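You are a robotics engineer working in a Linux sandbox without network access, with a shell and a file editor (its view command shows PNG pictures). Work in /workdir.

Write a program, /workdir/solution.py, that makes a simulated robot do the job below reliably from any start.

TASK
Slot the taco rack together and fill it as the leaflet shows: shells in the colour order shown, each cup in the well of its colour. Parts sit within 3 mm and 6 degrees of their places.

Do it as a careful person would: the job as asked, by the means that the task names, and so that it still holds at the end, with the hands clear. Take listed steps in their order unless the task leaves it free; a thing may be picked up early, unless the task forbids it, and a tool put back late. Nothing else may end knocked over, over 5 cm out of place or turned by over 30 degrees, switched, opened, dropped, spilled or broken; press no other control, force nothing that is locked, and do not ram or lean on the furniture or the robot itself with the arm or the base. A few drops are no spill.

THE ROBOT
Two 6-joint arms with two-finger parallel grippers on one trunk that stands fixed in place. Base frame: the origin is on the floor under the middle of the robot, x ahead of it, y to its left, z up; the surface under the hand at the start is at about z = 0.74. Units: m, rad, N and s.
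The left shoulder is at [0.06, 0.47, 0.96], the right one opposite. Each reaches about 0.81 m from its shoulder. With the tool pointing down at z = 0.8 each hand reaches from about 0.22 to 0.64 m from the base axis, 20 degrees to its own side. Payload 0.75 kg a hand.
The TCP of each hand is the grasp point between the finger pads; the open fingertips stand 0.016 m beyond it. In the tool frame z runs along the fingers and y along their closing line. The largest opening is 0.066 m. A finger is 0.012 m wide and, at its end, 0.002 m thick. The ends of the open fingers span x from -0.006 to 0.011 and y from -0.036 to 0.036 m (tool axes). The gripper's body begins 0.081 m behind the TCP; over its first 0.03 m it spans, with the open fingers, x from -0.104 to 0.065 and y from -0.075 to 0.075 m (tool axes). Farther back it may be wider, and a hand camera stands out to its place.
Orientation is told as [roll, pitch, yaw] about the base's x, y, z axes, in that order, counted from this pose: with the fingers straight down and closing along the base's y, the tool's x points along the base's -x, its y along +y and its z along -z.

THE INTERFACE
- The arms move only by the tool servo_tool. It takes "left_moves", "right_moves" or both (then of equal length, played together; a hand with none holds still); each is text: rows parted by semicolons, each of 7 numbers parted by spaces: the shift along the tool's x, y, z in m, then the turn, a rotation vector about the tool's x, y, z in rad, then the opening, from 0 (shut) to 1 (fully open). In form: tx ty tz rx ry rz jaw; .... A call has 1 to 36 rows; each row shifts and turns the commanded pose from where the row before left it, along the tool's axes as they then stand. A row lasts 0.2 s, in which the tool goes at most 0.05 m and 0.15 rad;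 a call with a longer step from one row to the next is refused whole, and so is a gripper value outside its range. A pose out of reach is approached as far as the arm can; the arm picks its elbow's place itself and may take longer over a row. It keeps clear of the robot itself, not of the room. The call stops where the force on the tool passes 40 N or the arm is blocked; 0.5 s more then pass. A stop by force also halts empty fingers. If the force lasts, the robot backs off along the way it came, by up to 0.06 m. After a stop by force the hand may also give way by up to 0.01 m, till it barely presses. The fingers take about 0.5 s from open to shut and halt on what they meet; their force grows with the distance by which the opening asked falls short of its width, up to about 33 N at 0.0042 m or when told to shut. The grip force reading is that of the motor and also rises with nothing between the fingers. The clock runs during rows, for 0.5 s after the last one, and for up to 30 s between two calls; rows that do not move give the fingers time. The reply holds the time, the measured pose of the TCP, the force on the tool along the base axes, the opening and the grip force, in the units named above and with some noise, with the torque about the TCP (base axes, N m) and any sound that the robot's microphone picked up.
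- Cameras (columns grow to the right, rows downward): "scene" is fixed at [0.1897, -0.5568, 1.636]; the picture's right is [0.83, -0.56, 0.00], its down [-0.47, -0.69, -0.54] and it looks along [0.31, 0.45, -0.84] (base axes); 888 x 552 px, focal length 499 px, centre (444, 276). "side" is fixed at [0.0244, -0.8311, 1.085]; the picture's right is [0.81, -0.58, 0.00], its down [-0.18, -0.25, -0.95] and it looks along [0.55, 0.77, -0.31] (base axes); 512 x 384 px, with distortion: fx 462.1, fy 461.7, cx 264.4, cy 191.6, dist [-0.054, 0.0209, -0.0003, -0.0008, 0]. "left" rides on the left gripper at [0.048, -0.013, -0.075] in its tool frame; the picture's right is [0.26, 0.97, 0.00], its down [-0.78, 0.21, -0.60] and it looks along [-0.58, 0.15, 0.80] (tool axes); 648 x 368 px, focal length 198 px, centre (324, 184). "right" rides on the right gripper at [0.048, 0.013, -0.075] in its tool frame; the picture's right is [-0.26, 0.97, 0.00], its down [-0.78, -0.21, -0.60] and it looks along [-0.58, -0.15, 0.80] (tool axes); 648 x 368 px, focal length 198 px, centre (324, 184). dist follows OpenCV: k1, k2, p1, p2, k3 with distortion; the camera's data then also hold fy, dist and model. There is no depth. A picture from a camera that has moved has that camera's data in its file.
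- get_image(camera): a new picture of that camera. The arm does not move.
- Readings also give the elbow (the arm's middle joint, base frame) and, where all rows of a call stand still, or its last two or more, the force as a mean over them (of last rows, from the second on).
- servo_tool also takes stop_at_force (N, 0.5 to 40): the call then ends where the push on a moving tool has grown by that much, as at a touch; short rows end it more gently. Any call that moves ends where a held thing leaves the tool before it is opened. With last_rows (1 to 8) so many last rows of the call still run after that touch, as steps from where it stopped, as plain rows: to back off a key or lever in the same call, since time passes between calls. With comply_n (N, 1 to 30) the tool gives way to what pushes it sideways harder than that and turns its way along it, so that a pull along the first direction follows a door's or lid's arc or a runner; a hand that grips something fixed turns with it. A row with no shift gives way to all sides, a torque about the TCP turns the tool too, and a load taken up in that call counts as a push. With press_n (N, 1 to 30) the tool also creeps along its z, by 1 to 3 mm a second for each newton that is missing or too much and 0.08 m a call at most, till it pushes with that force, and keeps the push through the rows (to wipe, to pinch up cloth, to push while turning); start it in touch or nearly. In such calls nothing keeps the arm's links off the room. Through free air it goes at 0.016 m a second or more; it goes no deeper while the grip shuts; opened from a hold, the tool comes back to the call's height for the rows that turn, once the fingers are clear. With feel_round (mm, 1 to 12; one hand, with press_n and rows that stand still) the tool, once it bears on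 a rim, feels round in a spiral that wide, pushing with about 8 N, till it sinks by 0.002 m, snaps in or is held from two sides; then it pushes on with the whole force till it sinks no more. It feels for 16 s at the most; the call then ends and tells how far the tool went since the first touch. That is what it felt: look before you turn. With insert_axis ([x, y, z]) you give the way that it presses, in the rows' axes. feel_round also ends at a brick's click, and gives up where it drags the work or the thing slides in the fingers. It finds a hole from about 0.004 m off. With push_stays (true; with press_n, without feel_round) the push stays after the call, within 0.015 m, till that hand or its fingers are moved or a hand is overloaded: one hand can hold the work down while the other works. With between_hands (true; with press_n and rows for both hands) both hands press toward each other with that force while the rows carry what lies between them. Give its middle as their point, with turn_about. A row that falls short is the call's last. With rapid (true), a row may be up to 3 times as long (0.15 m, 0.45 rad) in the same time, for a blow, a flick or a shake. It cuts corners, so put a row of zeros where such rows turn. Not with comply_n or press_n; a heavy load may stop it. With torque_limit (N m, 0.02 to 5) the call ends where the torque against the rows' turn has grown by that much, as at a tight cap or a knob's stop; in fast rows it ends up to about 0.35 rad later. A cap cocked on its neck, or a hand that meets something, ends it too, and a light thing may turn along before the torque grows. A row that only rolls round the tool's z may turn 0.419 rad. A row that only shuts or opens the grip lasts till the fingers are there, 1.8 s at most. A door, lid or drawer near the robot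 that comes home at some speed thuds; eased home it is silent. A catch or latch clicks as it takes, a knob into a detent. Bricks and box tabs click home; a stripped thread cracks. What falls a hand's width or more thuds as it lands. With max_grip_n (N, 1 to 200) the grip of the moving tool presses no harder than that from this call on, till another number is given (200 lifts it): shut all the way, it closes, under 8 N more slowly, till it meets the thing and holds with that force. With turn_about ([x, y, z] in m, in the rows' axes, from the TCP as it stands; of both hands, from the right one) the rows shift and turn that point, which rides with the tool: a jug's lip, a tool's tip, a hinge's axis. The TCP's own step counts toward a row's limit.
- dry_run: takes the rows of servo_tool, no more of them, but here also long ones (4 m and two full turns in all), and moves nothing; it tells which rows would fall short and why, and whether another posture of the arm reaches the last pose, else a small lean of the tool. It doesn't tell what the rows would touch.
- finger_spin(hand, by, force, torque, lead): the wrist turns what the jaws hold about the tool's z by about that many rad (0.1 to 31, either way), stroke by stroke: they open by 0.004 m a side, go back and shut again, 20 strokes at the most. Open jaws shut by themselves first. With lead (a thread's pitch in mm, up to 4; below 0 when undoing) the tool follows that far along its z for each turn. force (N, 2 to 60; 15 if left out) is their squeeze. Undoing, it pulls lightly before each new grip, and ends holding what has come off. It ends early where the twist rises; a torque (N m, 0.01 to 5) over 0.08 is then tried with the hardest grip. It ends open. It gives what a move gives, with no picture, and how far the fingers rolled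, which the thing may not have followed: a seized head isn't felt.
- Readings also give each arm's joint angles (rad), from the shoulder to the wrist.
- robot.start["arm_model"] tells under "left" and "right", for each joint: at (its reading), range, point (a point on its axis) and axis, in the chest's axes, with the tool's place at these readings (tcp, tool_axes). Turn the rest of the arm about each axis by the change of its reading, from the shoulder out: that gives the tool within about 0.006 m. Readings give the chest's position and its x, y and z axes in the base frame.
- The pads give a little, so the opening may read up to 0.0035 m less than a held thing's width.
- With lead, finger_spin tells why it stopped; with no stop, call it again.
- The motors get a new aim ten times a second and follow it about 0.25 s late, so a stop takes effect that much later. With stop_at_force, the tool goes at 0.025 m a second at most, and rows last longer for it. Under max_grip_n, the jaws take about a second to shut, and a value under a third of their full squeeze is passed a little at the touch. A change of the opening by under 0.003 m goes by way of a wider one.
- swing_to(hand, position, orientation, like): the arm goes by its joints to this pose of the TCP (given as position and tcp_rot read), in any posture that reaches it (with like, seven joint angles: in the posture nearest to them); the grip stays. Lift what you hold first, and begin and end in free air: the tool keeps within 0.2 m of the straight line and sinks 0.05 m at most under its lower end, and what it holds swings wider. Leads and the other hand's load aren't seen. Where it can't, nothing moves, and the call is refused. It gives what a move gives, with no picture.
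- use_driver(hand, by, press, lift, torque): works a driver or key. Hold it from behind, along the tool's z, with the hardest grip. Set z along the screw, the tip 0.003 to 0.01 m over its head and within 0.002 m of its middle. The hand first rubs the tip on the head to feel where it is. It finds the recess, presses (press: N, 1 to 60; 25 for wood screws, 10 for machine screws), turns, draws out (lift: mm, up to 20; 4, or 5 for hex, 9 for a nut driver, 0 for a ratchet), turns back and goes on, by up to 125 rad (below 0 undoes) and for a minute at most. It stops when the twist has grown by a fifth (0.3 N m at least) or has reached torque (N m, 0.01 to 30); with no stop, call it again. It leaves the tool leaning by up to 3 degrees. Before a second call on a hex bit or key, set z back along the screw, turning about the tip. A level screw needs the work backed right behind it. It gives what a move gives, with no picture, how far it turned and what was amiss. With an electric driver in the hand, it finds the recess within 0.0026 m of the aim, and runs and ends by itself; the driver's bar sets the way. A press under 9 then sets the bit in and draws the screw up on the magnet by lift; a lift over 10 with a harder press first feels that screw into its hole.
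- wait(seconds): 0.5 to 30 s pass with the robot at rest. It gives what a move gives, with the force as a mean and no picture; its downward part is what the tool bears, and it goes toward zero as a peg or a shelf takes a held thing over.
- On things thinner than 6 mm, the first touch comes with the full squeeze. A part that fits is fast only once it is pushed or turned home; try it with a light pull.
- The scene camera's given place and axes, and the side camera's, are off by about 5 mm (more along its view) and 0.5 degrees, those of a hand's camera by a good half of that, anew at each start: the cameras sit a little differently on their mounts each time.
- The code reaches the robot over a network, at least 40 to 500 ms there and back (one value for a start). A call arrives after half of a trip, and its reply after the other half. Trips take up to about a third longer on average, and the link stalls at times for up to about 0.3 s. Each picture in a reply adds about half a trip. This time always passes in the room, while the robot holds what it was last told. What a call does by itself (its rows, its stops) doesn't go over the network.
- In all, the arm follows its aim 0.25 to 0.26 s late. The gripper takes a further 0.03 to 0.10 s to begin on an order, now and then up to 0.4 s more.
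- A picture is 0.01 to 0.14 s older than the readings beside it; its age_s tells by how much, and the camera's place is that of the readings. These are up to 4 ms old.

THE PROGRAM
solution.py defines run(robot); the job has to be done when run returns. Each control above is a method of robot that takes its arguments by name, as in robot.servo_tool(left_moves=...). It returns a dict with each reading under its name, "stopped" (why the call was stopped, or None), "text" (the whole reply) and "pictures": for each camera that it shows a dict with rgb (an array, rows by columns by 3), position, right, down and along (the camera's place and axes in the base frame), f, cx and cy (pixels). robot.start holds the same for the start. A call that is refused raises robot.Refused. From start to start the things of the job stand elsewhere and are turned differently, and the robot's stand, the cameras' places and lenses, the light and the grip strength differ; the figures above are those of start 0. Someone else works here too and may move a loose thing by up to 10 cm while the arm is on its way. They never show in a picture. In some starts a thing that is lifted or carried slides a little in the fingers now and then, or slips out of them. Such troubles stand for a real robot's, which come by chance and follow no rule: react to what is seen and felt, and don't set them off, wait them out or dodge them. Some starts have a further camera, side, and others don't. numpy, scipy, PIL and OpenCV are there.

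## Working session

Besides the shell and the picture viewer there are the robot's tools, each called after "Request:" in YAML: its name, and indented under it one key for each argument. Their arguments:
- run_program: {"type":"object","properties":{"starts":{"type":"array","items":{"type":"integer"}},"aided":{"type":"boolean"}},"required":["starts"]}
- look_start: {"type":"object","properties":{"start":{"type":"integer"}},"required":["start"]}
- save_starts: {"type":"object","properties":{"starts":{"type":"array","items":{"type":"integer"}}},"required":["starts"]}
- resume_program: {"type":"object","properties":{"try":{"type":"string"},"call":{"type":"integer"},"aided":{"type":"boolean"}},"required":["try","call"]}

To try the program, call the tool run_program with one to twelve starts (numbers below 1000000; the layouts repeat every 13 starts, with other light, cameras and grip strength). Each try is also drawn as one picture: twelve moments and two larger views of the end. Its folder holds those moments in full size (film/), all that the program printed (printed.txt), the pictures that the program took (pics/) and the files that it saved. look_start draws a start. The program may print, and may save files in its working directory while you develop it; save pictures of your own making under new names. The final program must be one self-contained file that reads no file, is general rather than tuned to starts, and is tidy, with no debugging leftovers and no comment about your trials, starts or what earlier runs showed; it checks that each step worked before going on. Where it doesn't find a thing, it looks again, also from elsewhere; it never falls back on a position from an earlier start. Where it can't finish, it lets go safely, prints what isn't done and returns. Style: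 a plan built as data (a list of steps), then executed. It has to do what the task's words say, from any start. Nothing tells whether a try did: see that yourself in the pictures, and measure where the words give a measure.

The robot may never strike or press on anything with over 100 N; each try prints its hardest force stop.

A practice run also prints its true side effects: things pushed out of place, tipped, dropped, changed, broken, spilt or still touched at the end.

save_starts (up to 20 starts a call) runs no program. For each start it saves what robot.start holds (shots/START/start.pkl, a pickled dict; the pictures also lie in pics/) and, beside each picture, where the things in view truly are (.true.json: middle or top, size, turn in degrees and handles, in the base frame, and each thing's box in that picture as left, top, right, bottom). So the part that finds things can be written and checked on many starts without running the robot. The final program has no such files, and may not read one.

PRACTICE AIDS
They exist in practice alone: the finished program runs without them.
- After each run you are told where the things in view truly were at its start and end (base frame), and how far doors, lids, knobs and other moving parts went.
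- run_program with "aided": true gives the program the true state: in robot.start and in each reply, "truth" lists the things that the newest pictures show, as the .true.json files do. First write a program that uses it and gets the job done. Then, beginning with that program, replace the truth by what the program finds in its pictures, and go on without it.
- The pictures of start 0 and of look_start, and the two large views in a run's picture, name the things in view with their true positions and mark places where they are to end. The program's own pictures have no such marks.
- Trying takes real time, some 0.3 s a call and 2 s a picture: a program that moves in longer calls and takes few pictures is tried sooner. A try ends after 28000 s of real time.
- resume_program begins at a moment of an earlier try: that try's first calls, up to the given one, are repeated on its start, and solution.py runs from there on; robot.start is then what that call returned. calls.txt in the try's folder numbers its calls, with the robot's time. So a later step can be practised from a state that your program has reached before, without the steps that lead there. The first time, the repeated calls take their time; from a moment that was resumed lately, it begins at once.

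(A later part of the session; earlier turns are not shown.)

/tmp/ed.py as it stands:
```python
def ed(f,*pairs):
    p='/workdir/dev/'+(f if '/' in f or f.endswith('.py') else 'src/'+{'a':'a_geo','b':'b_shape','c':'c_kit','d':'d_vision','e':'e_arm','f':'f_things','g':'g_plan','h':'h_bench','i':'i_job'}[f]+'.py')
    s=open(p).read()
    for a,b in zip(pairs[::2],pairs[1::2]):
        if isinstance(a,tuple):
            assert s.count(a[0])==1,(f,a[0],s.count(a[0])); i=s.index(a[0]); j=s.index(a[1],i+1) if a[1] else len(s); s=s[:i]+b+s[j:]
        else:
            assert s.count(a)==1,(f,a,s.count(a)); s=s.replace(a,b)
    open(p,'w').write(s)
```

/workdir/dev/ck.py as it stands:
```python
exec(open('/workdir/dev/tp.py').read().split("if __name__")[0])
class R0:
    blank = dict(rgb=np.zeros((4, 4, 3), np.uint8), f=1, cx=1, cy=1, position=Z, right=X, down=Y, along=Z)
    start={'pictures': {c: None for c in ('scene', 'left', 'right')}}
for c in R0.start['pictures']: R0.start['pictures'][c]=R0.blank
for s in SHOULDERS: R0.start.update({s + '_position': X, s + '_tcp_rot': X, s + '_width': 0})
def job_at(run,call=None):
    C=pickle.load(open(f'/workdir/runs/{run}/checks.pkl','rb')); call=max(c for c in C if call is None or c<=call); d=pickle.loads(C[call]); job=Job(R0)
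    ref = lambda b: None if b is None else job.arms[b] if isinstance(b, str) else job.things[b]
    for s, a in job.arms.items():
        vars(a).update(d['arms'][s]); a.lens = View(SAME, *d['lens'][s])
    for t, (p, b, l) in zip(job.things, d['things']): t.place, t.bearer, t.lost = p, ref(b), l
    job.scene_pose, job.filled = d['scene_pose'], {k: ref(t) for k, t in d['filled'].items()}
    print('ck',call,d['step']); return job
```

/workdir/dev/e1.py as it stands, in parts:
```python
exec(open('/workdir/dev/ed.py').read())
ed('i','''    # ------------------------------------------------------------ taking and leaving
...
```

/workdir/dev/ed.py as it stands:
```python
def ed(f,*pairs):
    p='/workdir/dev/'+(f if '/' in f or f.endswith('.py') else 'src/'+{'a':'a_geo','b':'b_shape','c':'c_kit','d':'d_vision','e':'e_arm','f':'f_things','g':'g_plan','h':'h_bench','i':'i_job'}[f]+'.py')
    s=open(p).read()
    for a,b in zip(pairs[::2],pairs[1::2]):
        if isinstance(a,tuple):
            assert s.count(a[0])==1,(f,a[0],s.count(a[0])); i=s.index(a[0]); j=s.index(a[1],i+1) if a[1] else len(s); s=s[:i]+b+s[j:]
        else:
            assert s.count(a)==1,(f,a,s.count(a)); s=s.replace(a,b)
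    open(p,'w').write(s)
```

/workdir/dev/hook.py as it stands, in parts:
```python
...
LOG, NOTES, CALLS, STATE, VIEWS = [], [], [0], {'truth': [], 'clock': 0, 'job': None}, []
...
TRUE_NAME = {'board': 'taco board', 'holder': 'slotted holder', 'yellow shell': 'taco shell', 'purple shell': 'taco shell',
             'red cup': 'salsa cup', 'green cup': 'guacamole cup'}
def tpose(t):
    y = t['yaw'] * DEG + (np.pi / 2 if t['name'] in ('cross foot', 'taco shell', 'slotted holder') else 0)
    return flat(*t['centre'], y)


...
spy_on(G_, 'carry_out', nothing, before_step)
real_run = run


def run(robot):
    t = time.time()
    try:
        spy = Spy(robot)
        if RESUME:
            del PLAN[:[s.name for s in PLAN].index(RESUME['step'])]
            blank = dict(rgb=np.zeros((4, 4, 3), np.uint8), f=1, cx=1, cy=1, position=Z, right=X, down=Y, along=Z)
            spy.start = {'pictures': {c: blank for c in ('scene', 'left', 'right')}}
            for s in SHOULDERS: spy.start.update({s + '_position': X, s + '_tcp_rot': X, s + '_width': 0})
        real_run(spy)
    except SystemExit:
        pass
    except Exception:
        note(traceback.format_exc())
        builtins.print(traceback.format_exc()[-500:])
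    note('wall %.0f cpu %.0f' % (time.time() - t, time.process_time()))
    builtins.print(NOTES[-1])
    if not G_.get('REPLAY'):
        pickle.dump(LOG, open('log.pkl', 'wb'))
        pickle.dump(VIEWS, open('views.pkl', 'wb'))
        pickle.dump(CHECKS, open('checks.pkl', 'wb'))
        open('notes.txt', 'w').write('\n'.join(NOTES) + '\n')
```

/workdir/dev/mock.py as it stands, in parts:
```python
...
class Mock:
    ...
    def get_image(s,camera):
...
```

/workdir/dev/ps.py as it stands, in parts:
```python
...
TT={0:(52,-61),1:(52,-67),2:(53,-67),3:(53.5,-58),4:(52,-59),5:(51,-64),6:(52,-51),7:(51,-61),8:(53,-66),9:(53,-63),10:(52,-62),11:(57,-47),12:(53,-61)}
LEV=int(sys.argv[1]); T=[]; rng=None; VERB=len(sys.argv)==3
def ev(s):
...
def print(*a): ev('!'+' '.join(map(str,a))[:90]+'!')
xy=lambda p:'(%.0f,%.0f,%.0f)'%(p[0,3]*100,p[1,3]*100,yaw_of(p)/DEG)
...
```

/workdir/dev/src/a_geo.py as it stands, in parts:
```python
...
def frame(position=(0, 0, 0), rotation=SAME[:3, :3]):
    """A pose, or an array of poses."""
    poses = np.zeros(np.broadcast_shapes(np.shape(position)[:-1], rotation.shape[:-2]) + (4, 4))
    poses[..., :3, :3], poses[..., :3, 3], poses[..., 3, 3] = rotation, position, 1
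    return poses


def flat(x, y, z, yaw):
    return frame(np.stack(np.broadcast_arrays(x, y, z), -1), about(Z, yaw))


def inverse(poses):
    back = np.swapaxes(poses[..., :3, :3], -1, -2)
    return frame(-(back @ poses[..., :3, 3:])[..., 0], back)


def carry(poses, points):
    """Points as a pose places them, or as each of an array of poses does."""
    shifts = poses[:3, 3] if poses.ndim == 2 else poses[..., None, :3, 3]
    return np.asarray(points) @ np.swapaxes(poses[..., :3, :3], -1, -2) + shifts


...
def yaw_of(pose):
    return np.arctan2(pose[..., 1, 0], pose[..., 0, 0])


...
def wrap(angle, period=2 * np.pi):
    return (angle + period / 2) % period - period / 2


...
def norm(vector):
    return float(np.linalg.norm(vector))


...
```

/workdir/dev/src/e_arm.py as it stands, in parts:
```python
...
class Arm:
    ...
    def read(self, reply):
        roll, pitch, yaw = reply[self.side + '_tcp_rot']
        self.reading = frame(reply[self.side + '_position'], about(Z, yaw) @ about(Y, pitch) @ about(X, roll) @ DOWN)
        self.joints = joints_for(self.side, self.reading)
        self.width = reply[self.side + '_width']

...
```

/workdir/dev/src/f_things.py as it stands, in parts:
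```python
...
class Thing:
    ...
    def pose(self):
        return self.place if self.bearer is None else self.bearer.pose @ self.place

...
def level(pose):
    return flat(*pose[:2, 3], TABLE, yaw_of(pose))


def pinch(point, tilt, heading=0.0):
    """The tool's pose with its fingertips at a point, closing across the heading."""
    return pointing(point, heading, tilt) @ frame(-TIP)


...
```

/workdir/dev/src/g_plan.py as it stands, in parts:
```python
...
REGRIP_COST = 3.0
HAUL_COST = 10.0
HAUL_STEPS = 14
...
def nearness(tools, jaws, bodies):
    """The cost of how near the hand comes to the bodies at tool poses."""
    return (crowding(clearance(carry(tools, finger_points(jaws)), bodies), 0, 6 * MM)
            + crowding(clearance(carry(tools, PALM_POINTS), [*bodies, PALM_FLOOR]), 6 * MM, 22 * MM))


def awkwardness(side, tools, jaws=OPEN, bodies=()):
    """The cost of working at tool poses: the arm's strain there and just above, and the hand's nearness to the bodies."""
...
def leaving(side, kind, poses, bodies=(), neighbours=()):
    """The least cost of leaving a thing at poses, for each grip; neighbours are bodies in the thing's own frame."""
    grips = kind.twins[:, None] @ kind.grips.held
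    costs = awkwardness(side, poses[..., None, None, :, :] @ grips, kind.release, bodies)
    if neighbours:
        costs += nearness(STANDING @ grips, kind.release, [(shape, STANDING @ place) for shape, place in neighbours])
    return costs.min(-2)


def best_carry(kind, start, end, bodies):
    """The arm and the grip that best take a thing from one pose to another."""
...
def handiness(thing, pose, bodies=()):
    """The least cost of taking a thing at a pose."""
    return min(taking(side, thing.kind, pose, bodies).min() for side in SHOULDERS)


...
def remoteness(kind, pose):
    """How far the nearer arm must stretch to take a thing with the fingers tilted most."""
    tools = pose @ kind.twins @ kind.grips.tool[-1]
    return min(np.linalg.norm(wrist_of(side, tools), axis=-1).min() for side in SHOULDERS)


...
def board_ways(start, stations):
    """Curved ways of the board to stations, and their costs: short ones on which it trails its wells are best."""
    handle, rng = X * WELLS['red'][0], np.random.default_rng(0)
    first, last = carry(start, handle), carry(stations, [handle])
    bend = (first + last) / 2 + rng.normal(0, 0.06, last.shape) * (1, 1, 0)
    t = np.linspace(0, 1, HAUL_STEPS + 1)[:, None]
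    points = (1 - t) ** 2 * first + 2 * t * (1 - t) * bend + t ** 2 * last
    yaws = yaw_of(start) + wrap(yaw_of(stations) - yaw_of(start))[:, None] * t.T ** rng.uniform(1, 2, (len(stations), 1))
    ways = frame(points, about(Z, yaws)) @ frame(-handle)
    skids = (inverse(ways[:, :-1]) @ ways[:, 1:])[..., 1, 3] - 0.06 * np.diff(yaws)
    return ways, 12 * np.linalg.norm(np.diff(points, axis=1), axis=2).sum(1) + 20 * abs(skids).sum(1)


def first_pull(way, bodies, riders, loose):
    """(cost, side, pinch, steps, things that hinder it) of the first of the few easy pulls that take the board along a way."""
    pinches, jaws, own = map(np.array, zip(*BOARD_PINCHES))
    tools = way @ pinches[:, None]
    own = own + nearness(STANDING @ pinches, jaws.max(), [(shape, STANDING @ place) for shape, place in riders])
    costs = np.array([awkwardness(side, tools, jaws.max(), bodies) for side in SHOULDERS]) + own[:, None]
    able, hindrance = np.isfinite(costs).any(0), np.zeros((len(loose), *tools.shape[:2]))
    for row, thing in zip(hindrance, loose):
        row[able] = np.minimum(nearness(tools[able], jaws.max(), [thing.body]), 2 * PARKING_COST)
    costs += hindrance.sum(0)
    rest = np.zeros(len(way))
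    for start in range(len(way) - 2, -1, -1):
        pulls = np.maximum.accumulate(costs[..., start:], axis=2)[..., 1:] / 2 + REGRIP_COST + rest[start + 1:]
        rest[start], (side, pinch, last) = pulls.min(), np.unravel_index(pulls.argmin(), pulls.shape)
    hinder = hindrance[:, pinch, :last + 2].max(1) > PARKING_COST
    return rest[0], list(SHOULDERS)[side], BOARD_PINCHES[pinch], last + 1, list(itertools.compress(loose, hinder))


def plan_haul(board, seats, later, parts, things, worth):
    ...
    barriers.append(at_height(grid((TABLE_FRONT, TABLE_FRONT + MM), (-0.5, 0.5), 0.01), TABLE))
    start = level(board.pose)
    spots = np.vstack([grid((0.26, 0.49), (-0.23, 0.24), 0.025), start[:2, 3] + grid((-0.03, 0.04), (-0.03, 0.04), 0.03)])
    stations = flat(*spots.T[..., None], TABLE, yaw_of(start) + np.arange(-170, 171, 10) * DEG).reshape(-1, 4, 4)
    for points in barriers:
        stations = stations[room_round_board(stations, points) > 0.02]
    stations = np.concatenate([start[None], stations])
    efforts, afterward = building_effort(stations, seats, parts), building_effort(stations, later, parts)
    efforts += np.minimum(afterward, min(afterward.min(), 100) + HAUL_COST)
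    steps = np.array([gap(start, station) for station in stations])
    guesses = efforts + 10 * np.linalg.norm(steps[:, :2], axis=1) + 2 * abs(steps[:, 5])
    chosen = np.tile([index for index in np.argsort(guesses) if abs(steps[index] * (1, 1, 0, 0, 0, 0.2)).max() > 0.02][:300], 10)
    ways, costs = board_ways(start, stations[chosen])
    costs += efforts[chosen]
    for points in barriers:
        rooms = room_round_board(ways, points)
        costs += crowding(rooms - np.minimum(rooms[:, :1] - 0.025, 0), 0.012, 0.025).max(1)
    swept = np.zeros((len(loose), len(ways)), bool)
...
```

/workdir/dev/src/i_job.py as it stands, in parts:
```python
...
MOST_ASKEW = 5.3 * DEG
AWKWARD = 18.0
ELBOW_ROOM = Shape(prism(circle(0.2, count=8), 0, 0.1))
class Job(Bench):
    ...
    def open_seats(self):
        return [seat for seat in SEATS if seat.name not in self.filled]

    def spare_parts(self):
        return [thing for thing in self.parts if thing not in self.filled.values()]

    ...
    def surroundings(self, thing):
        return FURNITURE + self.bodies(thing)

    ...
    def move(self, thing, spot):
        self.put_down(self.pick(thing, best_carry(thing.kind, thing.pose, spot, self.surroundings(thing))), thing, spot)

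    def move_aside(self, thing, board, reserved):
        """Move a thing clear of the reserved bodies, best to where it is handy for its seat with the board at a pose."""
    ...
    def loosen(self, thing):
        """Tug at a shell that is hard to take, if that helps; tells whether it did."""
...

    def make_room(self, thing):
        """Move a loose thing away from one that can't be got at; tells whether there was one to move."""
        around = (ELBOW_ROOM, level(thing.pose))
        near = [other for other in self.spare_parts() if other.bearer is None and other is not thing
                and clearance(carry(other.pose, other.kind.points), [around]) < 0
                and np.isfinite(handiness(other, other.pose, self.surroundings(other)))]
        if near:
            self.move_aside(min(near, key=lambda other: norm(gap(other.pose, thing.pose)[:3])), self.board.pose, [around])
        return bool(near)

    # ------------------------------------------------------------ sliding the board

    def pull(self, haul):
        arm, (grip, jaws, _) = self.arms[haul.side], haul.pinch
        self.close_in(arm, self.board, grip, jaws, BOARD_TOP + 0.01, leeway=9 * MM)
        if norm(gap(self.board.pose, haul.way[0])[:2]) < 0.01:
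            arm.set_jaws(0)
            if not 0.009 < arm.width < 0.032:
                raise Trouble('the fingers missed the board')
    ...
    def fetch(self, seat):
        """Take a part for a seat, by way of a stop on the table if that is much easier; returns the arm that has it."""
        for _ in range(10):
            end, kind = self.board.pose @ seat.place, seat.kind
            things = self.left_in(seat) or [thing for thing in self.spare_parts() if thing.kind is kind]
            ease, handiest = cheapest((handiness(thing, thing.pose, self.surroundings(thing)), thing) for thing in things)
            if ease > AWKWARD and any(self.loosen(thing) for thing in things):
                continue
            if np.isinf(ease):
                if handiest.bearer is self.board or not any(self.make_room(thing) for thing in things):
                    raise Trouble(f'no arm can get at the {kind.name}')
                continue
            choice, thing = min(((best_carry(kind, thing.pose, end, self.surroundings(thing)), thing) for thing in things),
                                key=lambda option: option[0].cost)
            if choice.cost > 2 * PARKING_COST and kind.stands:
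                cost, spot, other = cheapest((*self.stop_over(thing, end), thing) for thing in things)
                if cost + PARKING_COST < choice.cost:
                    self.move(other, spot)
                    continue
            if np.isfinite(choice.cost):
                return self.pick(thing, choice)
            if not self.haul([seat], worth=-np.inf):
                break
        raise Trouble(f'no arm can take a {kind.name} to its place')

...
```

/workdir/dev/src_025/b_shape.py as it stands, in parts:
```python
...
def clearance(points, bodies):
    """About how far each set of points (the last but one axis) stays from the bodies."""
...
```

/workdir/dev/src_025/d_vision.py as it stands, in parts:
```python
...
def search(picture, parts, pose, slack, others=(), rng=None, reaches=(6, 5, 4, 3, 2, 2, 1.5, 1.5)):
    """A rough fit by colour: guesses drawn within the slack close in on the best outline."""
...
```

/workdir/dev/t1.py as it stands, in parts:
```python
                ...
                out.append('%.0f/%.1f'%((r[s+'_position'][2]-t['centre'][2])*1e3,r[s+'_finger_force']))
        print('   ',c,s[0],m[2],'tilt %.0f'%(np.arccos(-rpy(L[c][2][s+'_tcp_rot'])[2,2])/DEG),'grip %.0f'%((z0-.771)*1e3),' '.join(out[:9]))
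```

```bash
cd /workdir/dev && cat > /tmp/e.py <<'E'
exec(open('/workdir/dev/ed.py').read())
ed('g',('def first_pull','    able, hindrance'),'''def pinching(boards, riders, bodies=()):
    """The cost of pinching the board at poses, for each arm and pinch; riders are bodies in the board's frame."""
    pinches, jaws, own = map(np.array, zip(*BOARD_PINCHES))
    own = own + nearness(STANDING @ pinches, jaws.max(), [(shape, STANDING @ place) for shape, place in riders])
    return np.array([awkwardness(side, boards @ pinches[:, None], jaws.max(), bodies) for side in SHOULDERS]) + own[:, None]


def first_pull(way, bodies, riders, loose):
    """(cost, side, pinch, steps, things that hinder it) of the first of the few easy pulls that take the board along a way."""
    costs, tools = pinching(way, riders, bodies), way @ np.array([pinch[0] for pinch in BOARD_PINCHES])[:, None]
''',"nearness(tools[able], jaws.max(), [thing.body])","nearness(tools[able], OPEN, [thing.body])",
"""    efforts += np.minimum(afterward, min(afterward.min(), 100) + HAUL_COST)
""","""    able, built = np.isfinite(efforts), riders + [(seat.kind.shape, seat.place) for seat in seats]
    moving_on = min(afterward.min(), 100) + HAUL_COST + np.minimum(pinching(stations[able], built).min((0, 1)), 100)
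    efforts[able] += np.minimum(afterward[able], moving_on)
""",
"axis=2).sum(1) + 20 * abs(skids).sum(1)","axis=2).sum(1) + 20 * abs(skids).sum(1) + np.ptp(yaws, axis=1)",
"HAUL_COST = 10.0","HAUL_COST = 9.0")
ed('i',"AWKWARD = 18.0","AWKWARD = 12.0")
E
python /tmp/e.py; export OMP_NUM_THREADS=1 OPENBLAS_NUM_THREADS=1; (timeout 570 python ps.py 1 7 20 13 14 15 16 17 18 19 21 22 > /tmp/p1.txt 2>&1 &  timeout 570 python ps.py 1 23 24 25 26 27 28 29 30 31 32 33 > /tmp/p2.txt 2>&1; wait); cat /tmp/p1.txt /tmp/p2.txt | sed 's/cf:L[0-9]\/[01] >[01] //g; s/nr:L[0-9]\/[01] >[01] //g'
```

```text
7 7 OK trouble 0 {'lift': 4, 'tug': 0, 'haul': 2, 'worst': 10} 34s 
    HAULL14(37,2,3) rc:R1/0 put(49,-37,43) HAULL14(33,-11,85) ys:R0/0 >0 ys:R1/0 >0 ps:R0/0 >0 ps:R2/10 >7 rc:R1/0 >0 gc:R1/1 >0
20 7 OK trouble 0 {'lift': 4, 'tug': 0, 'haul': 3, 'worst': 1} 39s 
    HAULL14(39,4,1) rc:R1/1 put(29,-40,-74) HAULL7(38,-4,39) HAULL14(34,-13,71) ys:R1/0 >0 ys:R2/2 >0 ps:R0/0 >0 ps:R0/1 >0 rc:R1/1 >0 gc:R1/1 >0
13 0 OK trouble 0 {'lift': 6, 'tug': 1, 'haul': 2, 'worst': 6} 43s 
    rc:R1/0 put(31,-27,119) HAULR14(39,2,-112) HAULR14(36,-6,-64) ys:R1/0 >0 ys:R0/0 >0 ps:R4/7 put(49,-30,-31) ps:R0/0 >1 TUG(71,-32,-10) ps:R3/5 put(49,-32,-28) ps:R0/0 >0 rc:R1/0 >0 gc:R1/0 >0
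14 1 OK trouble 0 {'lift': 6, 'tug': 0, 'haul': 2, 'worst': 3} 55s 
    ys:R0/0 put(42,-35,-14) ps:L2/3 put(47,33,61) rc:L2/0 put(39,36,-90) HAULR14(34,9,-84) HAULR14(31,-6,-82) ys:R1/2 >1 ys:R2/2 >0 ps:L0/0 >1 ps:R0/0 >0 rc:L3/1 put(49,0,-77) rc:R3/2 >0 gc:R0/0 >0
15 2 OK trouble 0 {'lift': 6, 'tug': 0, 'haul': 2, 'worst': 2} 47s 
    ys:R0/0 put(29,-2,90) rc:R1/0 put(24,-15,133) gc:L1/0 put(42,35,46) HAULR14(39,11,-58) ys:R0/0 put(39,-29,-28) HAULR14(46,-15,175) ys:R2/2 >0 ys:R0/0 >0 ps:R1/1 >1 ps:R1/2 >2 rc:R1/0 >0 gc:L3/1 >0
16 3 OK trouble 0 {'lift': 4, 'tug': 2, 'haul': 2, 'worst': 6} 32s 
    rc:L1/0 put(24,1,-153) gc:R1/0 put(32,-29,120) HAULR14(39,-0,-107) HAULR14(41,-10,-81) ys:R3/6 >0 TUG(77,-41,-149) DRAW(72,-44,-147) ys:R3/5 >0 ps:R0/1 >1 ps:R0/0 >0 rc:R1/0 >0 gc:R1/0 >0
17 4 OK trouble 0 {'lift': 6, 'tug': 0, 'haul': 2, 'worst': 4} 45s 
    ys:R0/0 put(26,-12,134) rc:R4/4 put(27,18,88) gc:L1/0 put(34,25,44) HAULL14(41,7,11) ys:R0/0 put(24,-25,137) HAULL14(36,-6,52) ys:R0/0 >0 ys:R0/0 >0 ps:R1/2 >1 ps:R1/1 >1 rc:L1/0 >0 gc:L2/0 >0
18 5 FAIL trouble 6 {'lift': 1, 'tug': 0, 'haul': 2, 'worst': 1} 26s 
    rc:R1/0 put(24,-12,135) HAULR14(38,0,-11) cf:L6/2 >0 HAULR14(43,-7,-41) ys:R1/0 >0 !set in a yellow shell in bay 3: no arm can get at the yellow shell! !set in a yellow shell in bay 3: no arm can get at the yellow shell! !set in a yellow shell in bay 3: no arm can get at the yellow shell! !set in a yellow shell in bay 3: no arm can get at the yellow shell! !set in a yellow shell in bay 3: no arm can get at the yellow shell! !set in a yellow shell in bay 3: no arm can get at the yellow shell!
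19 6 OK trouble 0 {'lift': 6, 'tug': 2, 'haul': 2, 'worst': 4} 36s 
    gc:L1/0 put(27,8,-151) HAULR14(44,10,-120) ys:R0/0 put(31,-25,-31) HAULR14(38,-8,171) ys:R1/0 >0 ps:R0/0 put(41,-37,45) TUG(68,-29,66) TUG(67,-28,47) ys:R3/4 >0 ps:R0/0 >1 ps:R0/0 >1 rc:L1/4 >7 gc:L0/0 >0
21 8 OK trouble 0 {'lift': 4, 'tug': 1, 'haul': 2, 'worst': 2} 33s 
    rc:R1/0 put(24,6,136) gc:R1/0 put(24,-30,136) HAULR14(36,-3,-110) cf:L5/3 >3 HAULR14(39,-14,-80) ys:R2/2 >0 TUG(65,-51,128) ys:R2/2 >0 ps:R0/1 >2 ps:R0/0 >0 rc:R1/0 >0 gc:R1/1 >0
22 9 OK trouble 0 {'lift': 5, 'tug': 0, 'haul': 5, 'worst': 7} 75s 
    rc:L1/0 put(24,3,-148) HAULR12(41,8,-40) HAULL14(39,13,-28) gc:R1/0 put(46,-29,61) HAULL2(40,12,-30) HAULR7(45,3,-46) HAULR14(46,-3,-55) ys:L1/1 >0 ys:R2/2 >0 ps:R1/7 >5 ps:R3/4 put(49,-42,-45) ps:R1/1 >2 rc:R2/1 >1 gc:R1/0 >0
23 10 OK trouble 0 {'lift': 5, 'tug': 0, 'haul': 2, 'worst': 6} 31s 
    rc:R1/0 put(24,-12,138) HAULR14(38,-0,-9) cf:L5/2 >4 HAULR14(39,-5,-27) ys:R0/0 >0 ys:R0/0 >0 ps:R0/0 >3 ps:R3/7 put(49,-27,-30) ps:R0/0 >1 rc:R3/2 >1 gc:R1/0 >0
24 11 OK trouble 0 {'lift': 7, 'tug': 0, 'haul': 2, 'worst': 9} 62s 
    ys:R4/10 put(27,10,119) gc:L1/1 put(26,35,-120) HAULR14(41,17,-44) ys:R0/0 put(34,-17,-1) ys:R2/2 put(39,-34,-42) HAULL14(39,-3,-174) ys:R3/5 >1 ys:R1/0 >0 ps:R1/4 >3 ps:R1/1 >0 rc:R0/0 >0 gc:L1/1 >1
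25 12 OK trouble 0 {'lift': 4, 'tug': 0, 'haul': 2, 'worst': 3} 26s 
    rc:R2/0 put(26,-15,121) HAULR14(39,0,-7) gc:R1/0 put(42,-37,91) HAULR14(38,-6,-38) ys:R0/0 >0 ys:R2/3 >0 ps:R0/0 >0 ps:R0/0 >1 rc:R1/0 >0 gc:R1/0 >0
26 0 OK trouble 0 {'lift': 5, 'tug': 1, 'haul': 2, 'worst': 7} 35s 
    rc:R1/0 put(34,-32,103) HAULR14(34,5,-91) HAULR14(34,-8,-92) ys:R1/1 >1 ys:R0/0 >0 ps:R3/5 put(49,-39,58) ps:R0/0 >0 TUG(69,-32,-13) ps:R3/8 >5 rc:R1/0 >0 gc:R1/0 >0
27 1 OK trouble 0 {'lift': 5, 'tug': 0, 'haul': 2, 'worst': 1} 41s 
    ys:R0/0 put(42,-39,-30) rc:L1/0 put(24,1,-149) HAULR14(36,10,-63) HAULR14(42,-11,-74) ys:R1/1 >0 ys:R2/2 >0 ps:R0/0 >0 ps:R0/0 >0 rc:R1/0 >0 gc:R1/0 >0
28 2 OK trouble 0 {'lift': 5, 'tug': 0, 'haul': 2, 'worst': 3} 29s 
    rc:R1/0 put(34,-25,120) gc:L1/0 put(24,5,-149) HAULR14(39,0,-112) cf:L5/2 >0 HAULR14(38,-10,179) ys:R1/0 >0 ys:R0/0 >0 ps:R0/0 >0 ps:R2/3 put(49,-42,77) ps:R0/1 >0 rc:R0/0 >0 gc:R1/0 >2
29 3 OK trouble 0 {'lift': 6, 'tug': 2, 'haul': 2, 'worst': 11} 35s 
    rc:L1/0 put(24,0,-165) gc:R1/0 put(37,-30,107) HAULR14(39,-0,-108) gc:R1/0 put(49,-22,-0) HAULR14(33,-13,-109) ys:R0/0 >0 ys:R0/0 >0 ps:R4/11 put(49,-32,-31) ps:R0/0 >1 TUG(76,-39,-138) TUG(74,-37,-157) ps:R4/8 put(49,-32,-31) ps:R0/0 >0 rc:R1/0 >0 gc:R1/0 >0
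30 4 OK trouble 0 {'lift': 6, 'tug': 0, 'haul': 2, 'worst': 2} 44s 
    ps:R0/0 put(26,-15,133) rc:R4/2 put(29,16,91) gc:L1/0 put(49,38,29) HAULL14(41,5,13) ps:R0/0 put(27,-27,-17) HAULL14(36,-5,51) ys:R0/0 >0 ys:R1/1 >0 ps:R0/0 >0 ps:R1/2 >2 rc:L1/0 >0 gc:L2/0 >0
31 5 OK trouble 0 {'lift': 5, 'tug': 2, 'haul': 2, 'worst': 18} 35s 
    rc:R1/0 put(24,-7,135) HAULR14(34,9,-69) HAULR14(40,-8,-60) ps:R0/0 put(49,-42,91) TUG(67,-54,-69) ys:R4/11 >1 TUG(75,-39,22) ys:R4/18 >10 ps:R0/0 >0 ps:R0/0 >0 rc:R1/0 >0 gc:R1/0 >0
32 6 OK trouble 0 {'lift': 6, 'tug': 2, 'haul': 2, 'worst': 8} 58s 
    rc:L1/0 put(32,13,-0) HAULR14(46,16,-64) ys:R0/0 put(27,0,134) ys:R0/0 put(24,-10,120) gc:R2/0 put(39,-40,-60) HAULR14(42,-15,-102) ys:R1/1 >0 ys:R0/0 >0 ps:R0/0 >0 TUG(70,-28,72) TUG(68,-27,49) ps:R3/8 >inf rc:R3/1 >0 gc:R0/0 >0
33 7 OK trouble 0 {'lift': 4, 'tug': 0, 'haul': 2, 'worst': 3} 42s 
    HAULL14(38,2,9) rc:R1/0 put(32,-42,105) HAULL14(34,-13,68) ys:R1/0 >0 ys:R2/4 >0 ps:R0/0 >0 ps:R0/0 >1 rc:R1/0 >0 gc:R1/0 >0
```

```bash
cd /workdir/dev && cat > /tmp/dbg.py <<'E'
import sys; sys.argv=['ps.py']+sys.argv[1:]
exec(open('/workdir/dev/ps.py').read().replace("VERB=len(sys.argv)==3","VERB=False"))
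np.set_printoptions(precision=1); print=builtins.print; j=J
for t in j.spare_parts()+j.bystanders: print(t.kind.name,xy(t.pose), 'handy %.1f %.1f'%(handiness(t,t.pose,j.surroundings(t)),handiness(t,t.pose)) if t.kind.stands else '')
th=[t for t in j.spare_parts() if t.kind is j.open_seats()[0].kind][0]; B=j.surroundings(th); print('rem',remoteness(th.kind,th.pose))
for tug in SHELL_TUGS:
    a=awkwardness('right',th.pose@tug.way,tug.jaws).max(); b=awkwardness('right',th.pose@tug.way,tug.jaws,B).max(); af=th.pose@tug.after
    if np.isfinite(a): print('%.1f %.1f'%(a,b),'tilt %.0f'%(np.arccos(-tug.way[0][2,2])/DEG),xy(af),'rem %.3f'%remoteness(th.kind,af),'handy %.1f'%handiness(th,af,B),[t.kind.name for t in j.things if t is not th and np.isinf(awkwardness('right',th.pose@tug.way,tug.jaws,[t.body]).max())],'cl %.0f'%(clearance(carry(af,th.kind.points),B[2:])*1e3))
E
export OMP_NUM_THREADS=1 OPENBLAS_NUM_THREADS=1; python /tmp/dbg.py 1 18 | cut -c1-200
```

```text
18 5 FAIL trouble 6 {'lift': 1, 'tug': 0, 'haul': 2, 'worst': 1} 31s 
    rc:R1/0 put(24,-12,135) HAULR14(38,0,-11) cf:L3/0 >0 cf:L6/2 >0 nr:L3/0 >0 nr:L3/0 >0 HAULR14(43,-7,-41) ys:R1/0 >0 !set in a yellow shell in bay 3: no arm can get at the yellow shell! !set in a y
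yellow shell (72,-53,-88) handy inf inf
purple shell (73,-35,-9) handy inf 6.8
purple shell (39,-39,128) handy 0.0 0.0
red cup (24,-12,135) handy 0.0 0.0
green cup (33,-16,-108) handy 0.0 0.0
turntable (51,-64,0) 
leaflet (67,-9,0) 
rem 0.6578634772894889
7.2 inf tilt 45 (70,-54,-66) rem 0.581 handy inf ['purple shell'] cl 101
```

```bash
cd /workdir/dev && cat > /tmp/e.py <<'E'
exec(open('/workdir/dev/ed.py').read())
ed('i',('    def make_room','    # ------------------------------------------------------------ sliding'),'''    def make_room(self, thing):
        """Move a loose thing away from one that can't be got at; tells whether there was one to move."""
        around = (ELBOW_ROOM, level(thing.pose))
        near = [other for other in self.spare_parts()
                if other.bearer is None and other is not thing and clearance(carry(other.pose, other.kind.points), [around]) < 0]
        for other in sorted(near, key=lambda other: norm(gap(other.pose, thing.pose)[:3])):
            if self.loosen(other):
                return True
            if np.isfinite(handiness(other, other.pose, self.surroundings(other))):
                self.move_aside(other, self.board.pose, [around])
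                return True
        return False

''',"if choice.cost > 2 * PARKING_COST and kind.stands:","if choice.cost > PARKING_COST + 1 and kind.stands:")
ed('g',"    return costs.min(-2)\n\n\ndef best_carry","    return 1.5 * costs.min(-2)\n\n\ndef best_carry",
'"""The least cost of leaving a thing at poses, for each grip; neighbours are bodies in the thing\'s own frame."""','''"""The least cost of leaving a thing at poses, for each grip; neighbours are bodies in the thing's own frame.

    It weighs more than taking, as the hand needs room to make up for how the thing sits in it.
    """''')
E
python /tmp/e.py; sed -i 's/^    builtins.print(n,n%13.*$/    builtins.print(n,n%13,"OK" if ok else "FAIL","trouble",tr,*["%s %d"%kv for kv in N.items()],"maxleave",max([float(x[1:]) for x in T if x[0]==">"]+[0]),"%.0fs"%(time.time()-t0),*(["\\n   "," ".join(k for k,g in itertools.groupby(T[:-1]))[:700]] if tr or not ok or N["haul"]>4 or N["lift"]>8 else []),flush=True)/' ps.py; export OMP_NUM_THREADS=1 OPENBLAS_NUM_THREADS=1; (python ps.py 2 $(seq 100 125) > /tmp/p1.txt 2>&1 &  python ps.py 2 $(seq 126 151) > /tmp/p2.txt 2>&1; wait); cat /tmp/p1.txt /tmp/p2.txt | sed 's/cf:L[0-9]\/[01] >[01] //g; s/nr:L[0-9]\/[01] >[01] //g'
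```

```text
Still running in the background as job /tmp/bash_jobs.1000/c90bbc99209d (pid 7233).
```

```bash
cd /workdir/runs && cat > /tmp/sl.py <<'E'
import re,glob,numpy as np,sys
for f in sorted(glob.glob('/workdir/runs/%s*/notes.txt'%sys.argv[1])):
    out=[];k=None;n=0
    for l in open(f):
        if '] pick' in l: k=0;n+=1; nm=l.split('pick ')[1].split(' cost')[0]
        elif 'lower' in l or 'let go' in l: k=None
        elif 'meas' in l and k is not None:
            d=np.array((' '.join(re.search(r' d \[(.*?)\]\[(.*?)\]',l).groups())).split(),float)
            if k<2 and (np.linalg.norm(d[:3])>4.5 or np.linalg.norm(d[3:])>4.5) and 'shell' not in nm: out.append('%s %s #%d d%s sup %s'%(l.split()[0][1:],nm,k,np.round(d).astype(int),l.split('sup ')[1][:4]))
            k+=1
    print(f.split('/')[3],n,' | '.join(out))
E
python /tmp/sl.py 02[45]
```

```text
024_start1 6 
024_start4 2 
024_start7 6 129 cross foot left #1 d[ 1  0  5  2 -6 -1] sup 0.76
024_start9 7 
025_start130 15 
025_start131 3 71 red cup right #0 d[ 8 -1 -2  1 -8  0] sup 0.53
025_start132 12 
025_start133 11 
025_start134 12 
025_start135 53 
025_start136 5 
025_start137 8 
025_start138 2 56 red cup right #0 d[ 4 -2 -6  0 -1  0] sup 0.70Traceback (most recent call last):
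  File "/tmp/sl.py", line 8, in <module>
    d=np.array((' '.join(re.search(r' d \[(.*?)\]\[(.*?)\]',l).groups())).split(),float)
                         ^^^^^^^^^^^^^^^^^^^^^^^^^^^^^^^^^^^^^^^^^^^^
AttributeError: 'NoneType' object has no attribute 'groups'
```

```bash
cd /workdir/dev && cat > /tmp/e.py <<'E'
exec(open('/workdir/dev/ed.py').read())
ed('hook.py',"real_run = run\n",'''real_run = run


def end_state(spy):
    truth = spy.get_image(camera='scene').get('truth')
    if not truth: return
    boards = [t for t in truth if t['name'] == 'taco board']
    if not boards: return builtins.print('END no board')
    B = flat(*boards[0]['centre'][:2], TABLE, boards[0]['yaw'] * DEG)
    if STATE['job'] and abs(wrap(yaw_of(B) - yaw_of(STATE['job'].board.pose))) > 2: B = B @ HALF_TURNS[1]
    out = []
    for seat in SEATS:
        c = carry(seat.place, seat.kind.middle)
        ts = [t for t in truth if t['name'] == TRUE_NAME.get(seat.kind.name, seat.kind.name)]
        if not ts: out.append('?'); continue
        t = min(ts, key=lambda t: norm(carry(inverse(B), t['centre']) - c))
        d = (carry(inverse(B), t['centre']) - c) * 1e3
        y = wrap(yaw_of(tpose(t)) - yaw_of(B @ seat.place), np.pi) / DEG * (len(seat.kind.twins) < 3)
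        out.append('--' if norm(d) > 30 else '%.0f,%.0f,%.0f' % tuple(d) + ('y%.0f' % y if abs(y) > 2.5 else '') + ('t%d' % t['tilt'] if t['tilt'] > 2 else '') + '!' * (norm(d) > 3 or abs(y) > 6 or t['tilt'] > 6))
    print('END ' + ' '.join(out).replace('-0', '0'))
''',"        real_run(spy)\n","        real_run(spy)\n        end_state(spy)\n")
E
python /tmp/e.py; cat src/d_vision.py
```

```text
# ---------------------------------------------------------------- pictures

TABLE_COLOUR = np.array([1.2, 1.0, 0.69])
# hue, its tolerance in degrees, and the saturations at which a tone begins and is certain
TONES = {'red': (0, 14, 0.15, 0.3), 'green': (115, 45, 0.1, 0.25), 'yellow': (42, 10, 0.55, 0.68),
         'orange': (17, 10, 0.55, 0.7), 'brick': (9, 12, 0.46, 0.58), 'wood': (21, 9, 0.1, 0.2),
         'table': (37, 10, 0.1, 0.2)}


def ramp(value, low, high):
    return np.clip((value - low) / (high - low), 0, 1)


def lookup(image, pixels):
    """The image's values at pixel positions of any array shape."""
    grid = (pixels - 0.5).astype(np.float32).reshape(len(pixels), -1, 2)
    values = cv2.remap(image, grid, None, cv2.INTER_LINEAR, borderMode=cv2.BORDER_REPLICATE)
    return values.reshape(pixels.shape[:-1] + image.shape[2:])


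def camera_pose(data):
    axes = np.array([data['right'], data['down'], data['along']]).T
    u, _, v = np.linalg.svd(axes)
    return frame(data['position'], u @ v)


class View:
    """A camera's pose and lens, and what may hide things from it."""

    def __init__(self, pose, f, centre, size, blockers=()):
        self.pose, self.f, self.centre, self.size, self.blockers = pose, f, centre, size, list(blockers)

    def project(self, points):
        local = carry(inverse(self.pose), points)
        return self.centre + self.f * local[..., :2] / np.maximum(local[..., 2:], 0.01)

    def frames(self, pixels, margin=0):
        return ((pixels > margin) & (pixels < self.size - margin)).all(-1)

    def shows(self, points, others=()):
        inside = self.frames(self.project(points), 4) & ((points - self.pose[:3, 3]) @ self.pose[:3, 2] > 0.02)
        inside[inside] = ~hidden(self.pose[:3, 3], points[inside], self.blockers + list(others))
        return inside

    def range_to(self, pose):
        return norm(pose[:3, 3] - self.pose[:3, 3])


class Picture(View):
    """A view with its white-balanced picture."""

    def __init__(self, data, pose, gain=(1, 1, 1), blockers=()):
        rgb = np.asarray(data['rgb'])
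        super().__init__(pose, data['f'], np.array([data['cx'], data['cy']]), np.array(rgb.shape[1::-1]), blockers)
        if 'dist' in data:
            lens = [np.array([[self.f, 0, data['cx']], [0, fy, data['cy']], [0, 0, 1]])
                    for fy in (data.get('fy', self.f), self.f)]
            rgb = cv2.undistort(rgb, lens[0], np.asarray(data['dist'], float), None, lens[1])
        rgb = rgb.astype(np.float32) / 255
        burnt = ramp(rgb.max(2, keepdims=True), 0.88, 0.98)
        self.rgb = rgb * (burnt + (1 - burnt) * np.float32(gain))
        self.maps = {}

    def table_gain(self):
        """The white balance that gives the table top its known colour."""
        spots = at_height(grid((0.22, 0.62), (-0.5, 0.45), 0.01), TABLE)
        colours = lookup(self.rgb, self.project(spots[self.shows(spots)]))
        colours = colours[(colours[:, 0] > 1.2 * colours[:, 2]) & (colours[:, 1] > 0.2) & (colours.max(1) < 0.9)]
        if len(colours) < 50:
            return np.ones(3)
        return TABLE_COLOUR / np.median(colours / colours[:, 1:2], 0)

    def tone(self, name, blur=0):
        """How much each pixel is of the named colour, from 0 to 1."""
        if (name, blur) not in self.maps:
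            self.maps[name, blur] = cv2.GaussianBlur(self.tone(name), (0, 0), blur) if blur else self.classify(name)
        return self.maps[name, blur]

    def classify(self, name):
        if 'planes' not in self.maps:
            smooth = cv2.GaussianBlur(self.rgb, (0, 0), 0.7)
            self.maps['planes'] = cv2.split(smooth) + cv2.split(cv2.cvtColor(smooth, cv2.COLOR_RGB2HSV))
        red, green, blue, hue, saturation, value = self.maps['planes']
        if name == 'dark':
            around = cv2.morphologyEx(value, cv2.MORPH_CLOSE, np.ones((17, 17)))
            return ramp(1 - value / (around + 0.01), 0.15, 0.45)
        if name == 'grey':
            return ramp(abs(red - blue) / (red + green + blue + 0.1), 0.11, 0.06) * ramp(value, 0.7, 0.5)
        if name == 'salsa':
            return np.maximum(self.tone('red'), self.tone('brick'))
        if name == 'paper':
            return ramp(saturation, 0.32, 0.22) * ramp(value / np.median(value), 0.5, 0.7)
        if name == 'teal':
            return ramp((green - red) / (green + 0.03), 0.02, 0.13) * ramp((blue - red) / (green + 0.03), -0.27, -0.12)
        if name == 'purple':
            return (ramp((blue - green) / (green + 0.03), -0.04, 0.05) * ramp((red - green) / (green + 0.03), 0, 0.1)
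                    * ramp(red / (blue + 0.01), 1.5, 1.25))
        middle, tolerance, faint, full = TONES[name]
        return (ramp(abs(wrap(hue - middle, 360)), 1.3 * tolerance, 0.7 * tolerance)
                * ramp(saturation, faint, full) * ramp(saturation * value, 0.02, 0.045)).astype(np.float32)


# ---------------------------------------------------------------- fitting shapes to pictures

GROWTH = (-0.3, 0.4)
SHAPE_ERROR = 0.8 * MM

Marks = namedtuple('Marks', 'point along out tone outline solid')
Fit = namedtuple('Fit', 'pose support count spread')


def visible_marks(picture, parts, pose, others=(), pitch=3.0):
    """The marks of a rigid group of parts, (shape, place in the group), that the picture should show."""
    bodies = [(shape, pose @ place) for shape, place in parts]
    found = []
    eye = picture.pose[:3, 3]
    for (shape, place), (_, body) in zip(parts, bodies):
        sight = carry(inverse(body), eye) - shape.point
        left, right = (sight * shape.left).sum(1) > 0, (sight * shape.right).sum(1) > 0
        index = np.flatnonzero((left != right) | (left & shape.crease))
        points = carry(body, shape.point[index])
        lengths = np.linalg.norm(picture.project(carry(body, shape.point[index] + shape.along[index]))
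                                 - picture.project(points), axis=1)
        keep = np.diff(np.floor(np.cumsum(np.minimum(lengths / pitch, 1))), prepend=0) > 0
        keep[keep] = picture.shows(points[keep], bodies + list(others))
        alike = [other for other in (*bodies, *others) if other[0].colour == shape.colour and other[1] is not body]
        if shape.colour and alike:
            keep[keep] = ~hidden(eye, 3 * carry(body, (shape.point + MM * shape.out)[index[keep]]) - 2 * eye, alike)
        index = index[keep]
        found.append((carry(place, shape.point[index]), unit(shape.along[index]) @ place[:3, :3].T,
                      shape.out[index] @ place[:3, :3].T, shape.tone[index],
                      (left != right)[index] | shape.painted[index], ~shape.painted[index]))
    return Marks(*(np.concatenate(column) for column in zip(*found)))


def cast(picture, marks, pose):
    """Where the marks fall in the picture, and their outward normals there."""
    pixels = picture.project(carry(pose, marks.point))
    along = unit(picture.project(carry(pose, marks.point + 0.2 * MM * marks.along)) - pixels)
    normals = along[:, ::-1] * [1, -1]
    out = picture.project(carry(pose, marks.point + 0.2 * MM * marks.out)) - pixels
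    return pixels, normals * np.where((normals * out).sum(1, keepdims=True) < 0, -1, 1)


def contrast(picture, marks, pixels, normals, reach):
    """How much more each outline mark has its colour just inside than just outside; pixels may hold many guesses."""
    scores = np.zeros(pixels.shape[:-1])
    for name in set(marks.tone[marks.outline]):
        chosen = marks.outline & (marks.tone == name)
        image, at, step = picture.tone(name, reach * 0.6), pixels[..., chosen, :], normals[chosen] * reach
        inner, outer = lookup(image, at - step), lookup(image, at + step)
        scores[..., chosen] = inner - outer if name != 'dark' else lookup(image, at) - lookup(image, at + 3 * step)
    return scores * picture.frames(pixels)


def search(picture, parts, pose, slack, others=(), rng=None, reaches=(6, 5, 4, 3, 2, 2, 1.5, 1.5)):
    """A rough fit by colour: guesses drawn within the slack close in on the best outline."""
    rng = rng or np.random.default_rng(0)
    mean, spread = np.zeros(slack.shape[1]), np.eye(slack.shape[1])
    for reach in reaches:
        here = nudged(pose, slack @ mean)
        marks = visible_marks(picture, parts, here, others, pitch=6.0)
        if marks.outline.sum() < 5:
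            return here
        guesses = mean + rng.standard_normal((500, len(mean))) @ spread.T
        steps = guesses @ slack.T
        offsets = marks.point @ pose[:3, :3].T
        angles = np.linalg.norm(steps[:, 3:], axis=1)[:, None, None] + 1e-9
        axes = steps[:, None, 3:] / angles
        swing = np.cross(axes, offsets)
        points = offsets + np.sin(angles) * swing + (1 - np.cos(angles)) * np.cross(axes, swing)
        pixels = picture.project(points + pose[:3, 3] + steps[:, None, :3])
        scores = contrast(picture, marks, pixels, cast(picture, marks, here)[1], reach).sum(1) / marks.outline.sum()
        best = guesses[np.argsort(0.004 * (guesses ** 2).sum(1) - scores)[:25]]
        mean = best[:10].mean(0)
        spread = np.linalg.cholesky(np.cov(best.T) * 1.2 + 0.15 * spread @ spread.T)
    return nudged(pose, slack @ mean)


def edge_offsets(picture, marks, pixels, normals, reach):
    """How far along its normal each mark's edge lies in the picture, and how clear it is."""
    offsets = np.arange(-reach - 2, reach + 2.1, 0.5)
    line = pixels[:, None] + normals[:, None] * offsets[:, None]
    across = normals[:, None, ::-1] * [1, -1]
    colour = sum(lookup(picture.rgb, line + across * k) for k in (-1, 0, 1)) / 3
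    slope = colour[:, 2:] - colour[:, :-2]
    shading = (slope * unit(colour[:, 1:-1] + 0.01)).sum(2)
    strength = np.sqrt(np.maximum(6 * (slope ** 2).sum(2) - 5.8 * shading ** 2, 0))
    strength /= colour.mean((1, 2))[:, None] + 0.1
    favour = np.ones_like(strength)
    for name in set(marks.tone[marks.outline]):
        chosen = marks.outline & (marks.tone == name)
        tone = lookup(picture.tone(name), line[chosen])
        drop = np.pad(tone[:, :-6] - tone[:, 6:], ((0, 0), (2, 2)), 'edge')
        favour[chosen] = (0.3 + ramp(drop, -0.1, 0.6)) * ((shading[chosen] > 0) if name == 'dark' else drop > -0.2)
    peaks = (strength[:, 1:-1] >= strength[:, :-2]) & (strength[:, 1:-1] > strength[:, 2:])
    score = (np.sqrt(strength) * favour)[:, 1:-1] * peaks * np.exp(-0.5 * (offsets[2:-2] / reach) ** 2)
    rows, best = np.arange(len(pixels)), score.argmax(1) + 1
    before, peak, after = (strength[rows, best + k] for k in (-1, 0, 1))
    shift = np.clip(0.25 * (before - after) / np.minimum(before - 2 * peak + after, -1e-6), -0.3, 0.3)
    return offsets[best + 1] + shift, ramp(peak, 0.015, 0.08) * np.minimum(favour[rows, best], 1) * peaks[rows, best - 1]


def coloured(picture, marks, pixels, normals):
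    """Which marks have their colour close inside them."""
    found = np.ones(len(pixels), bool)
    for name in set(marks.tone) - {'dark'}:
        chosen = marks.tone == name
        inside = pixels[chosen, None] - normals[chosen, None] * np.array([[1], [2.5], [5]])
        found[chosen] = lookup(picture.tone(name), inside).max(1) > 0.15
    return found


def leverage(view, marks, pose):
    """For each mark, how many pixels a step of the pose moves it across its edge."""
    pixels, normals = cast(view, marks, pose)
    points = carry(pose, marks.point)
    depths = (points - view.pose[:3, 3]) @ view.pose[:3, 2]
    pull = np.c_[normals * view.f, -(normals * (pixels - view.centre)).sum(1)] / depths[:, None]
    pull = pull @ view.pose[:3, :3].T
    return np.c_[pull, np.cross(points - pose[:3, 3], pull)]


def edge_terms(picture, marks, pose, reach):
    """For each mark: its leverage, its offset from its edge in the picture, and its weight."""
    offsets, weights = edge_offsets(picture, marks, *cast(picture, marks, pose), reach)
    return leverage(picture, marks, pose), offsets, weights * np.where(marks.outline, 1, 0.3)


def refine(picture, parts, prior, slack, start=None, others=(), reaches=(5, 4, 3, 2, 2, 1.5)):
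    """A fine fit to the picture's edges; the prior pose may be off by the columns of slack.

    Blur and glare eat into a silhouette, so a seventh unknown tells by how many pixels it has grown.
    """
    pose, growth = prior if start is None else start, GROWTH[0]
    u, sizes, _ = np.linalg.svd(slack, full_matrices=False)
    stiffness = np.eye(7) / GROWTH[1] ** 2
    stiffness[:6, :6] = u @ np.diag(1 / (sizes ** 2 + 1e-10)) @ u.T + 1e10 * (np.eye(6) - u @ u.T)
    for reach in reaches:
        marks = visible_marks(picture, parts, pose, others)
        if len(marks.point) < 8:
            return Fit(pose, 0.0, 0, slack @ slack.T)
        slopes, offsets, weights = edge_terms(picture, marks, pose, reach)
        sureness = 1 / (1 + (SHAPE_ERROR * np.linalg.norm(slopes[:, :3], axis=1)) ** 2 * marks.solid)
        slopes, step, scale = np.c_[slopes, marks.outline & marks.solid], np.r_[np.zeros(6), growth], max(0.5, reach / 3)
        for _ in range(4):
            trust = sureness * weights / (1 + ((offsets - slopes @ step) / scale) ** 2) ** 2
            normal = (slopes.T * trust) @ slopes + stiffness
            step = np.linalg.solve(normal, slopes.T @ (trust * offsets) + stiffness @ np.r_[gap(pose, prior), GROWTH[0]])
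        pose, growth = nudged(pose, step[:6]), step[6]
    pixels, normals = cast(picture, marks, pose)
    agrees = (abs(offsets - slopes @ step) < 1.0) & (weights > 0.2) & coloured(picture, marks, pixels, normals)
    agrees = agrees[marks.outline]
    return Fit(pose, float(agrees.mean()) if len(agrees) else 0.0, int(agrees.sum()), np.linalg.inv(normal)[:6, :6])


def locate(picture, parts, prior, slack, others=(), searches=2):
    """The best of several fits near a prior pose."""
    rng = np.random.default_rng(0)
    starts = [prior] + [search(picture, parts, prior, slack, others, rng) for _ in range(searches)]
    fits = [refine(picture, parts, prior, slack, start, others, (3, 2.5, 2, 2, 1.5, 1.5)) for start in starts]
    return max(fits, key=lambda fit: fit.count * fit.support)


def clipped(polygon, near=0.015):
    """What is left of a polygon, in a camera's frame, ahead of that camera."""
    kept = []
    for a, b in zip(polygon, np.roll(polygon, -1, 0)):
        if a[2] > near:
            kept.append(a)
        if (a[2] > near) != (b[2] > near):
            kept.append(a + (b - a) * (near - a[2]) / (b[2] - a[2]))
    return np.array(kept)


def silhouette(view, bodies):
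    mask = np.zeros(view.size[::-1], np.uint8)
    for shape, pose in bodies:
        triangles = carry(inverse(view.pose) @ pose, shape.triangles)
        ahead = (triangles[..., 2] > 0.015).sum(1)
        for polygon in [*triangles[ahead == 3], *map(clipped, triangles[ahead % 3 > 0])]:
            pixels = view.centre + view.f * polygon[:, :2] / polygon[:, 2:]
            cv2.fillConvexPoly(mask, np.round((pixels - 0.5) * 4).astype(np.int32), 1, shift=2)
    return mask


def likeness(picture, parts, pose, others=()):
    """How well the parts' colours fill their silhouette and end there, from 0 to 1; what is hidden doesn't count."""
    whole = silhouette(picture, [(shape, pose @ place) for shape, place in parts if len(shape.tone)])
    tone = np.max([picture.tone(name) for shape, _ in parts for name in set(shape.tone) - {'dark'}], axis=0)
    nearer = [body for body in others if picture.range_to(body[1]) < picture.range_to(pose) and body[0] is not BOARD]
    plain = [(shape, pose @ place) for shape, place in parts if not len(shape.tone)]
    shown = silhouette(picture, picture.blockers + nearer + plain) == 0
    rim = max(2, int(0.12 * np.sqrt(whole.sum())))
    around = cv2.dilate(whole, np.ones((2 * rim + 1,) * 2)) > whole
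    inside = tone[shown & (whole > 0)]
    return float(inside.sum() / (len(inside) + tone[shown & around].sum() + 0.15 * whole.sum() + 1))


def rough_guesses(picture, parts, rest, period, key, region):
    """Scored poses of the parts in one rest, with their key point wherever the region shows its colour."""
    tone, point = key
    bare = View(picture.pose, picture.f, picture.centre, picture.size)
    seeds = at_height(region, carry(rest, point)[2])
    pixels = picture.project(seeds)
    seeds = seeds[(lookup(picture.tone(tone, 1.0), pixels) > 0.25) & picture.frames(pixels)]
    cells = np.unique(np.floor(seeds / 0.1), axis=0, return_inverse=True)[1].ravel()
    for cell in set(cells):
        middle = seeds[cells == cell].mean(0)
        shifts = seeds[cells == cell] - middle
        reach = float(np.clip(np.round(4 * MM * picture.f / norm(middle - picture.pose[:3, 3])), 2, 7))
        for yaw in np.arange(*period, 0.012 / max(shape.radius for shape, _ in parts)):
            pose = flat(0, 0, 0, yaw) @ rest
            pose[:3, 3] += middle - carry(pose, point)
            marks = visible_marks(bare, parts, pose, pitch=2 * reach)
            if marks.outline.sum() >= 8:
                pixels = picture.project(carry(pose, marks.point) + shifts[:, None])
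                scores = contrast(picture, marks, pixels, cast(picture, marks, pose)[1], reach).sum(1)
                yield scores.max() / (marks.outline.sum() + 5), frame(shifts[scores.argmax()]) @ pose


def spot(picture, parts, rests, key, region, others=(), most=5):
    """(merit, pose) of the likeliest places of the parts in a region, each in one of the rests (pose, yaw range)."""
    guesses = [guess for rest, period in rests for guess in rough_guesses(picture, parts, rest, period, key, region)]
    found, tried = [], []
    for score, pose in sorted(guesses, key=lambda guess: -guess[0]):
        if len(found) == most or score < 0.05:
            break
        if all(norm(pose[:3, 3] - other[:3, 3]) > 0.03 or abs(pose[:3, 2] @ other[:3, 2]) < 0.9 for other in tried):
            tried.append(pose)
            slack = freedom(pose, frame(pose[:3, 3]), [5 * MM, 5 * MM, 2 * MM, 0.3 * DEG, 0.3 * DEG, 5 * DEG])
            rough = search(picture, parts, pose, slack, others, reaches=(3, 2, 2, 1.5, 1.5))
            fit = refine(picture, parts, pose, slack, rough, others, reaches=(2, 2, 1.5))
            found.append((np.sqrt(fit.support * likeness(picture, parts, fit.pose, others)), fit.pose))
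    return found
```

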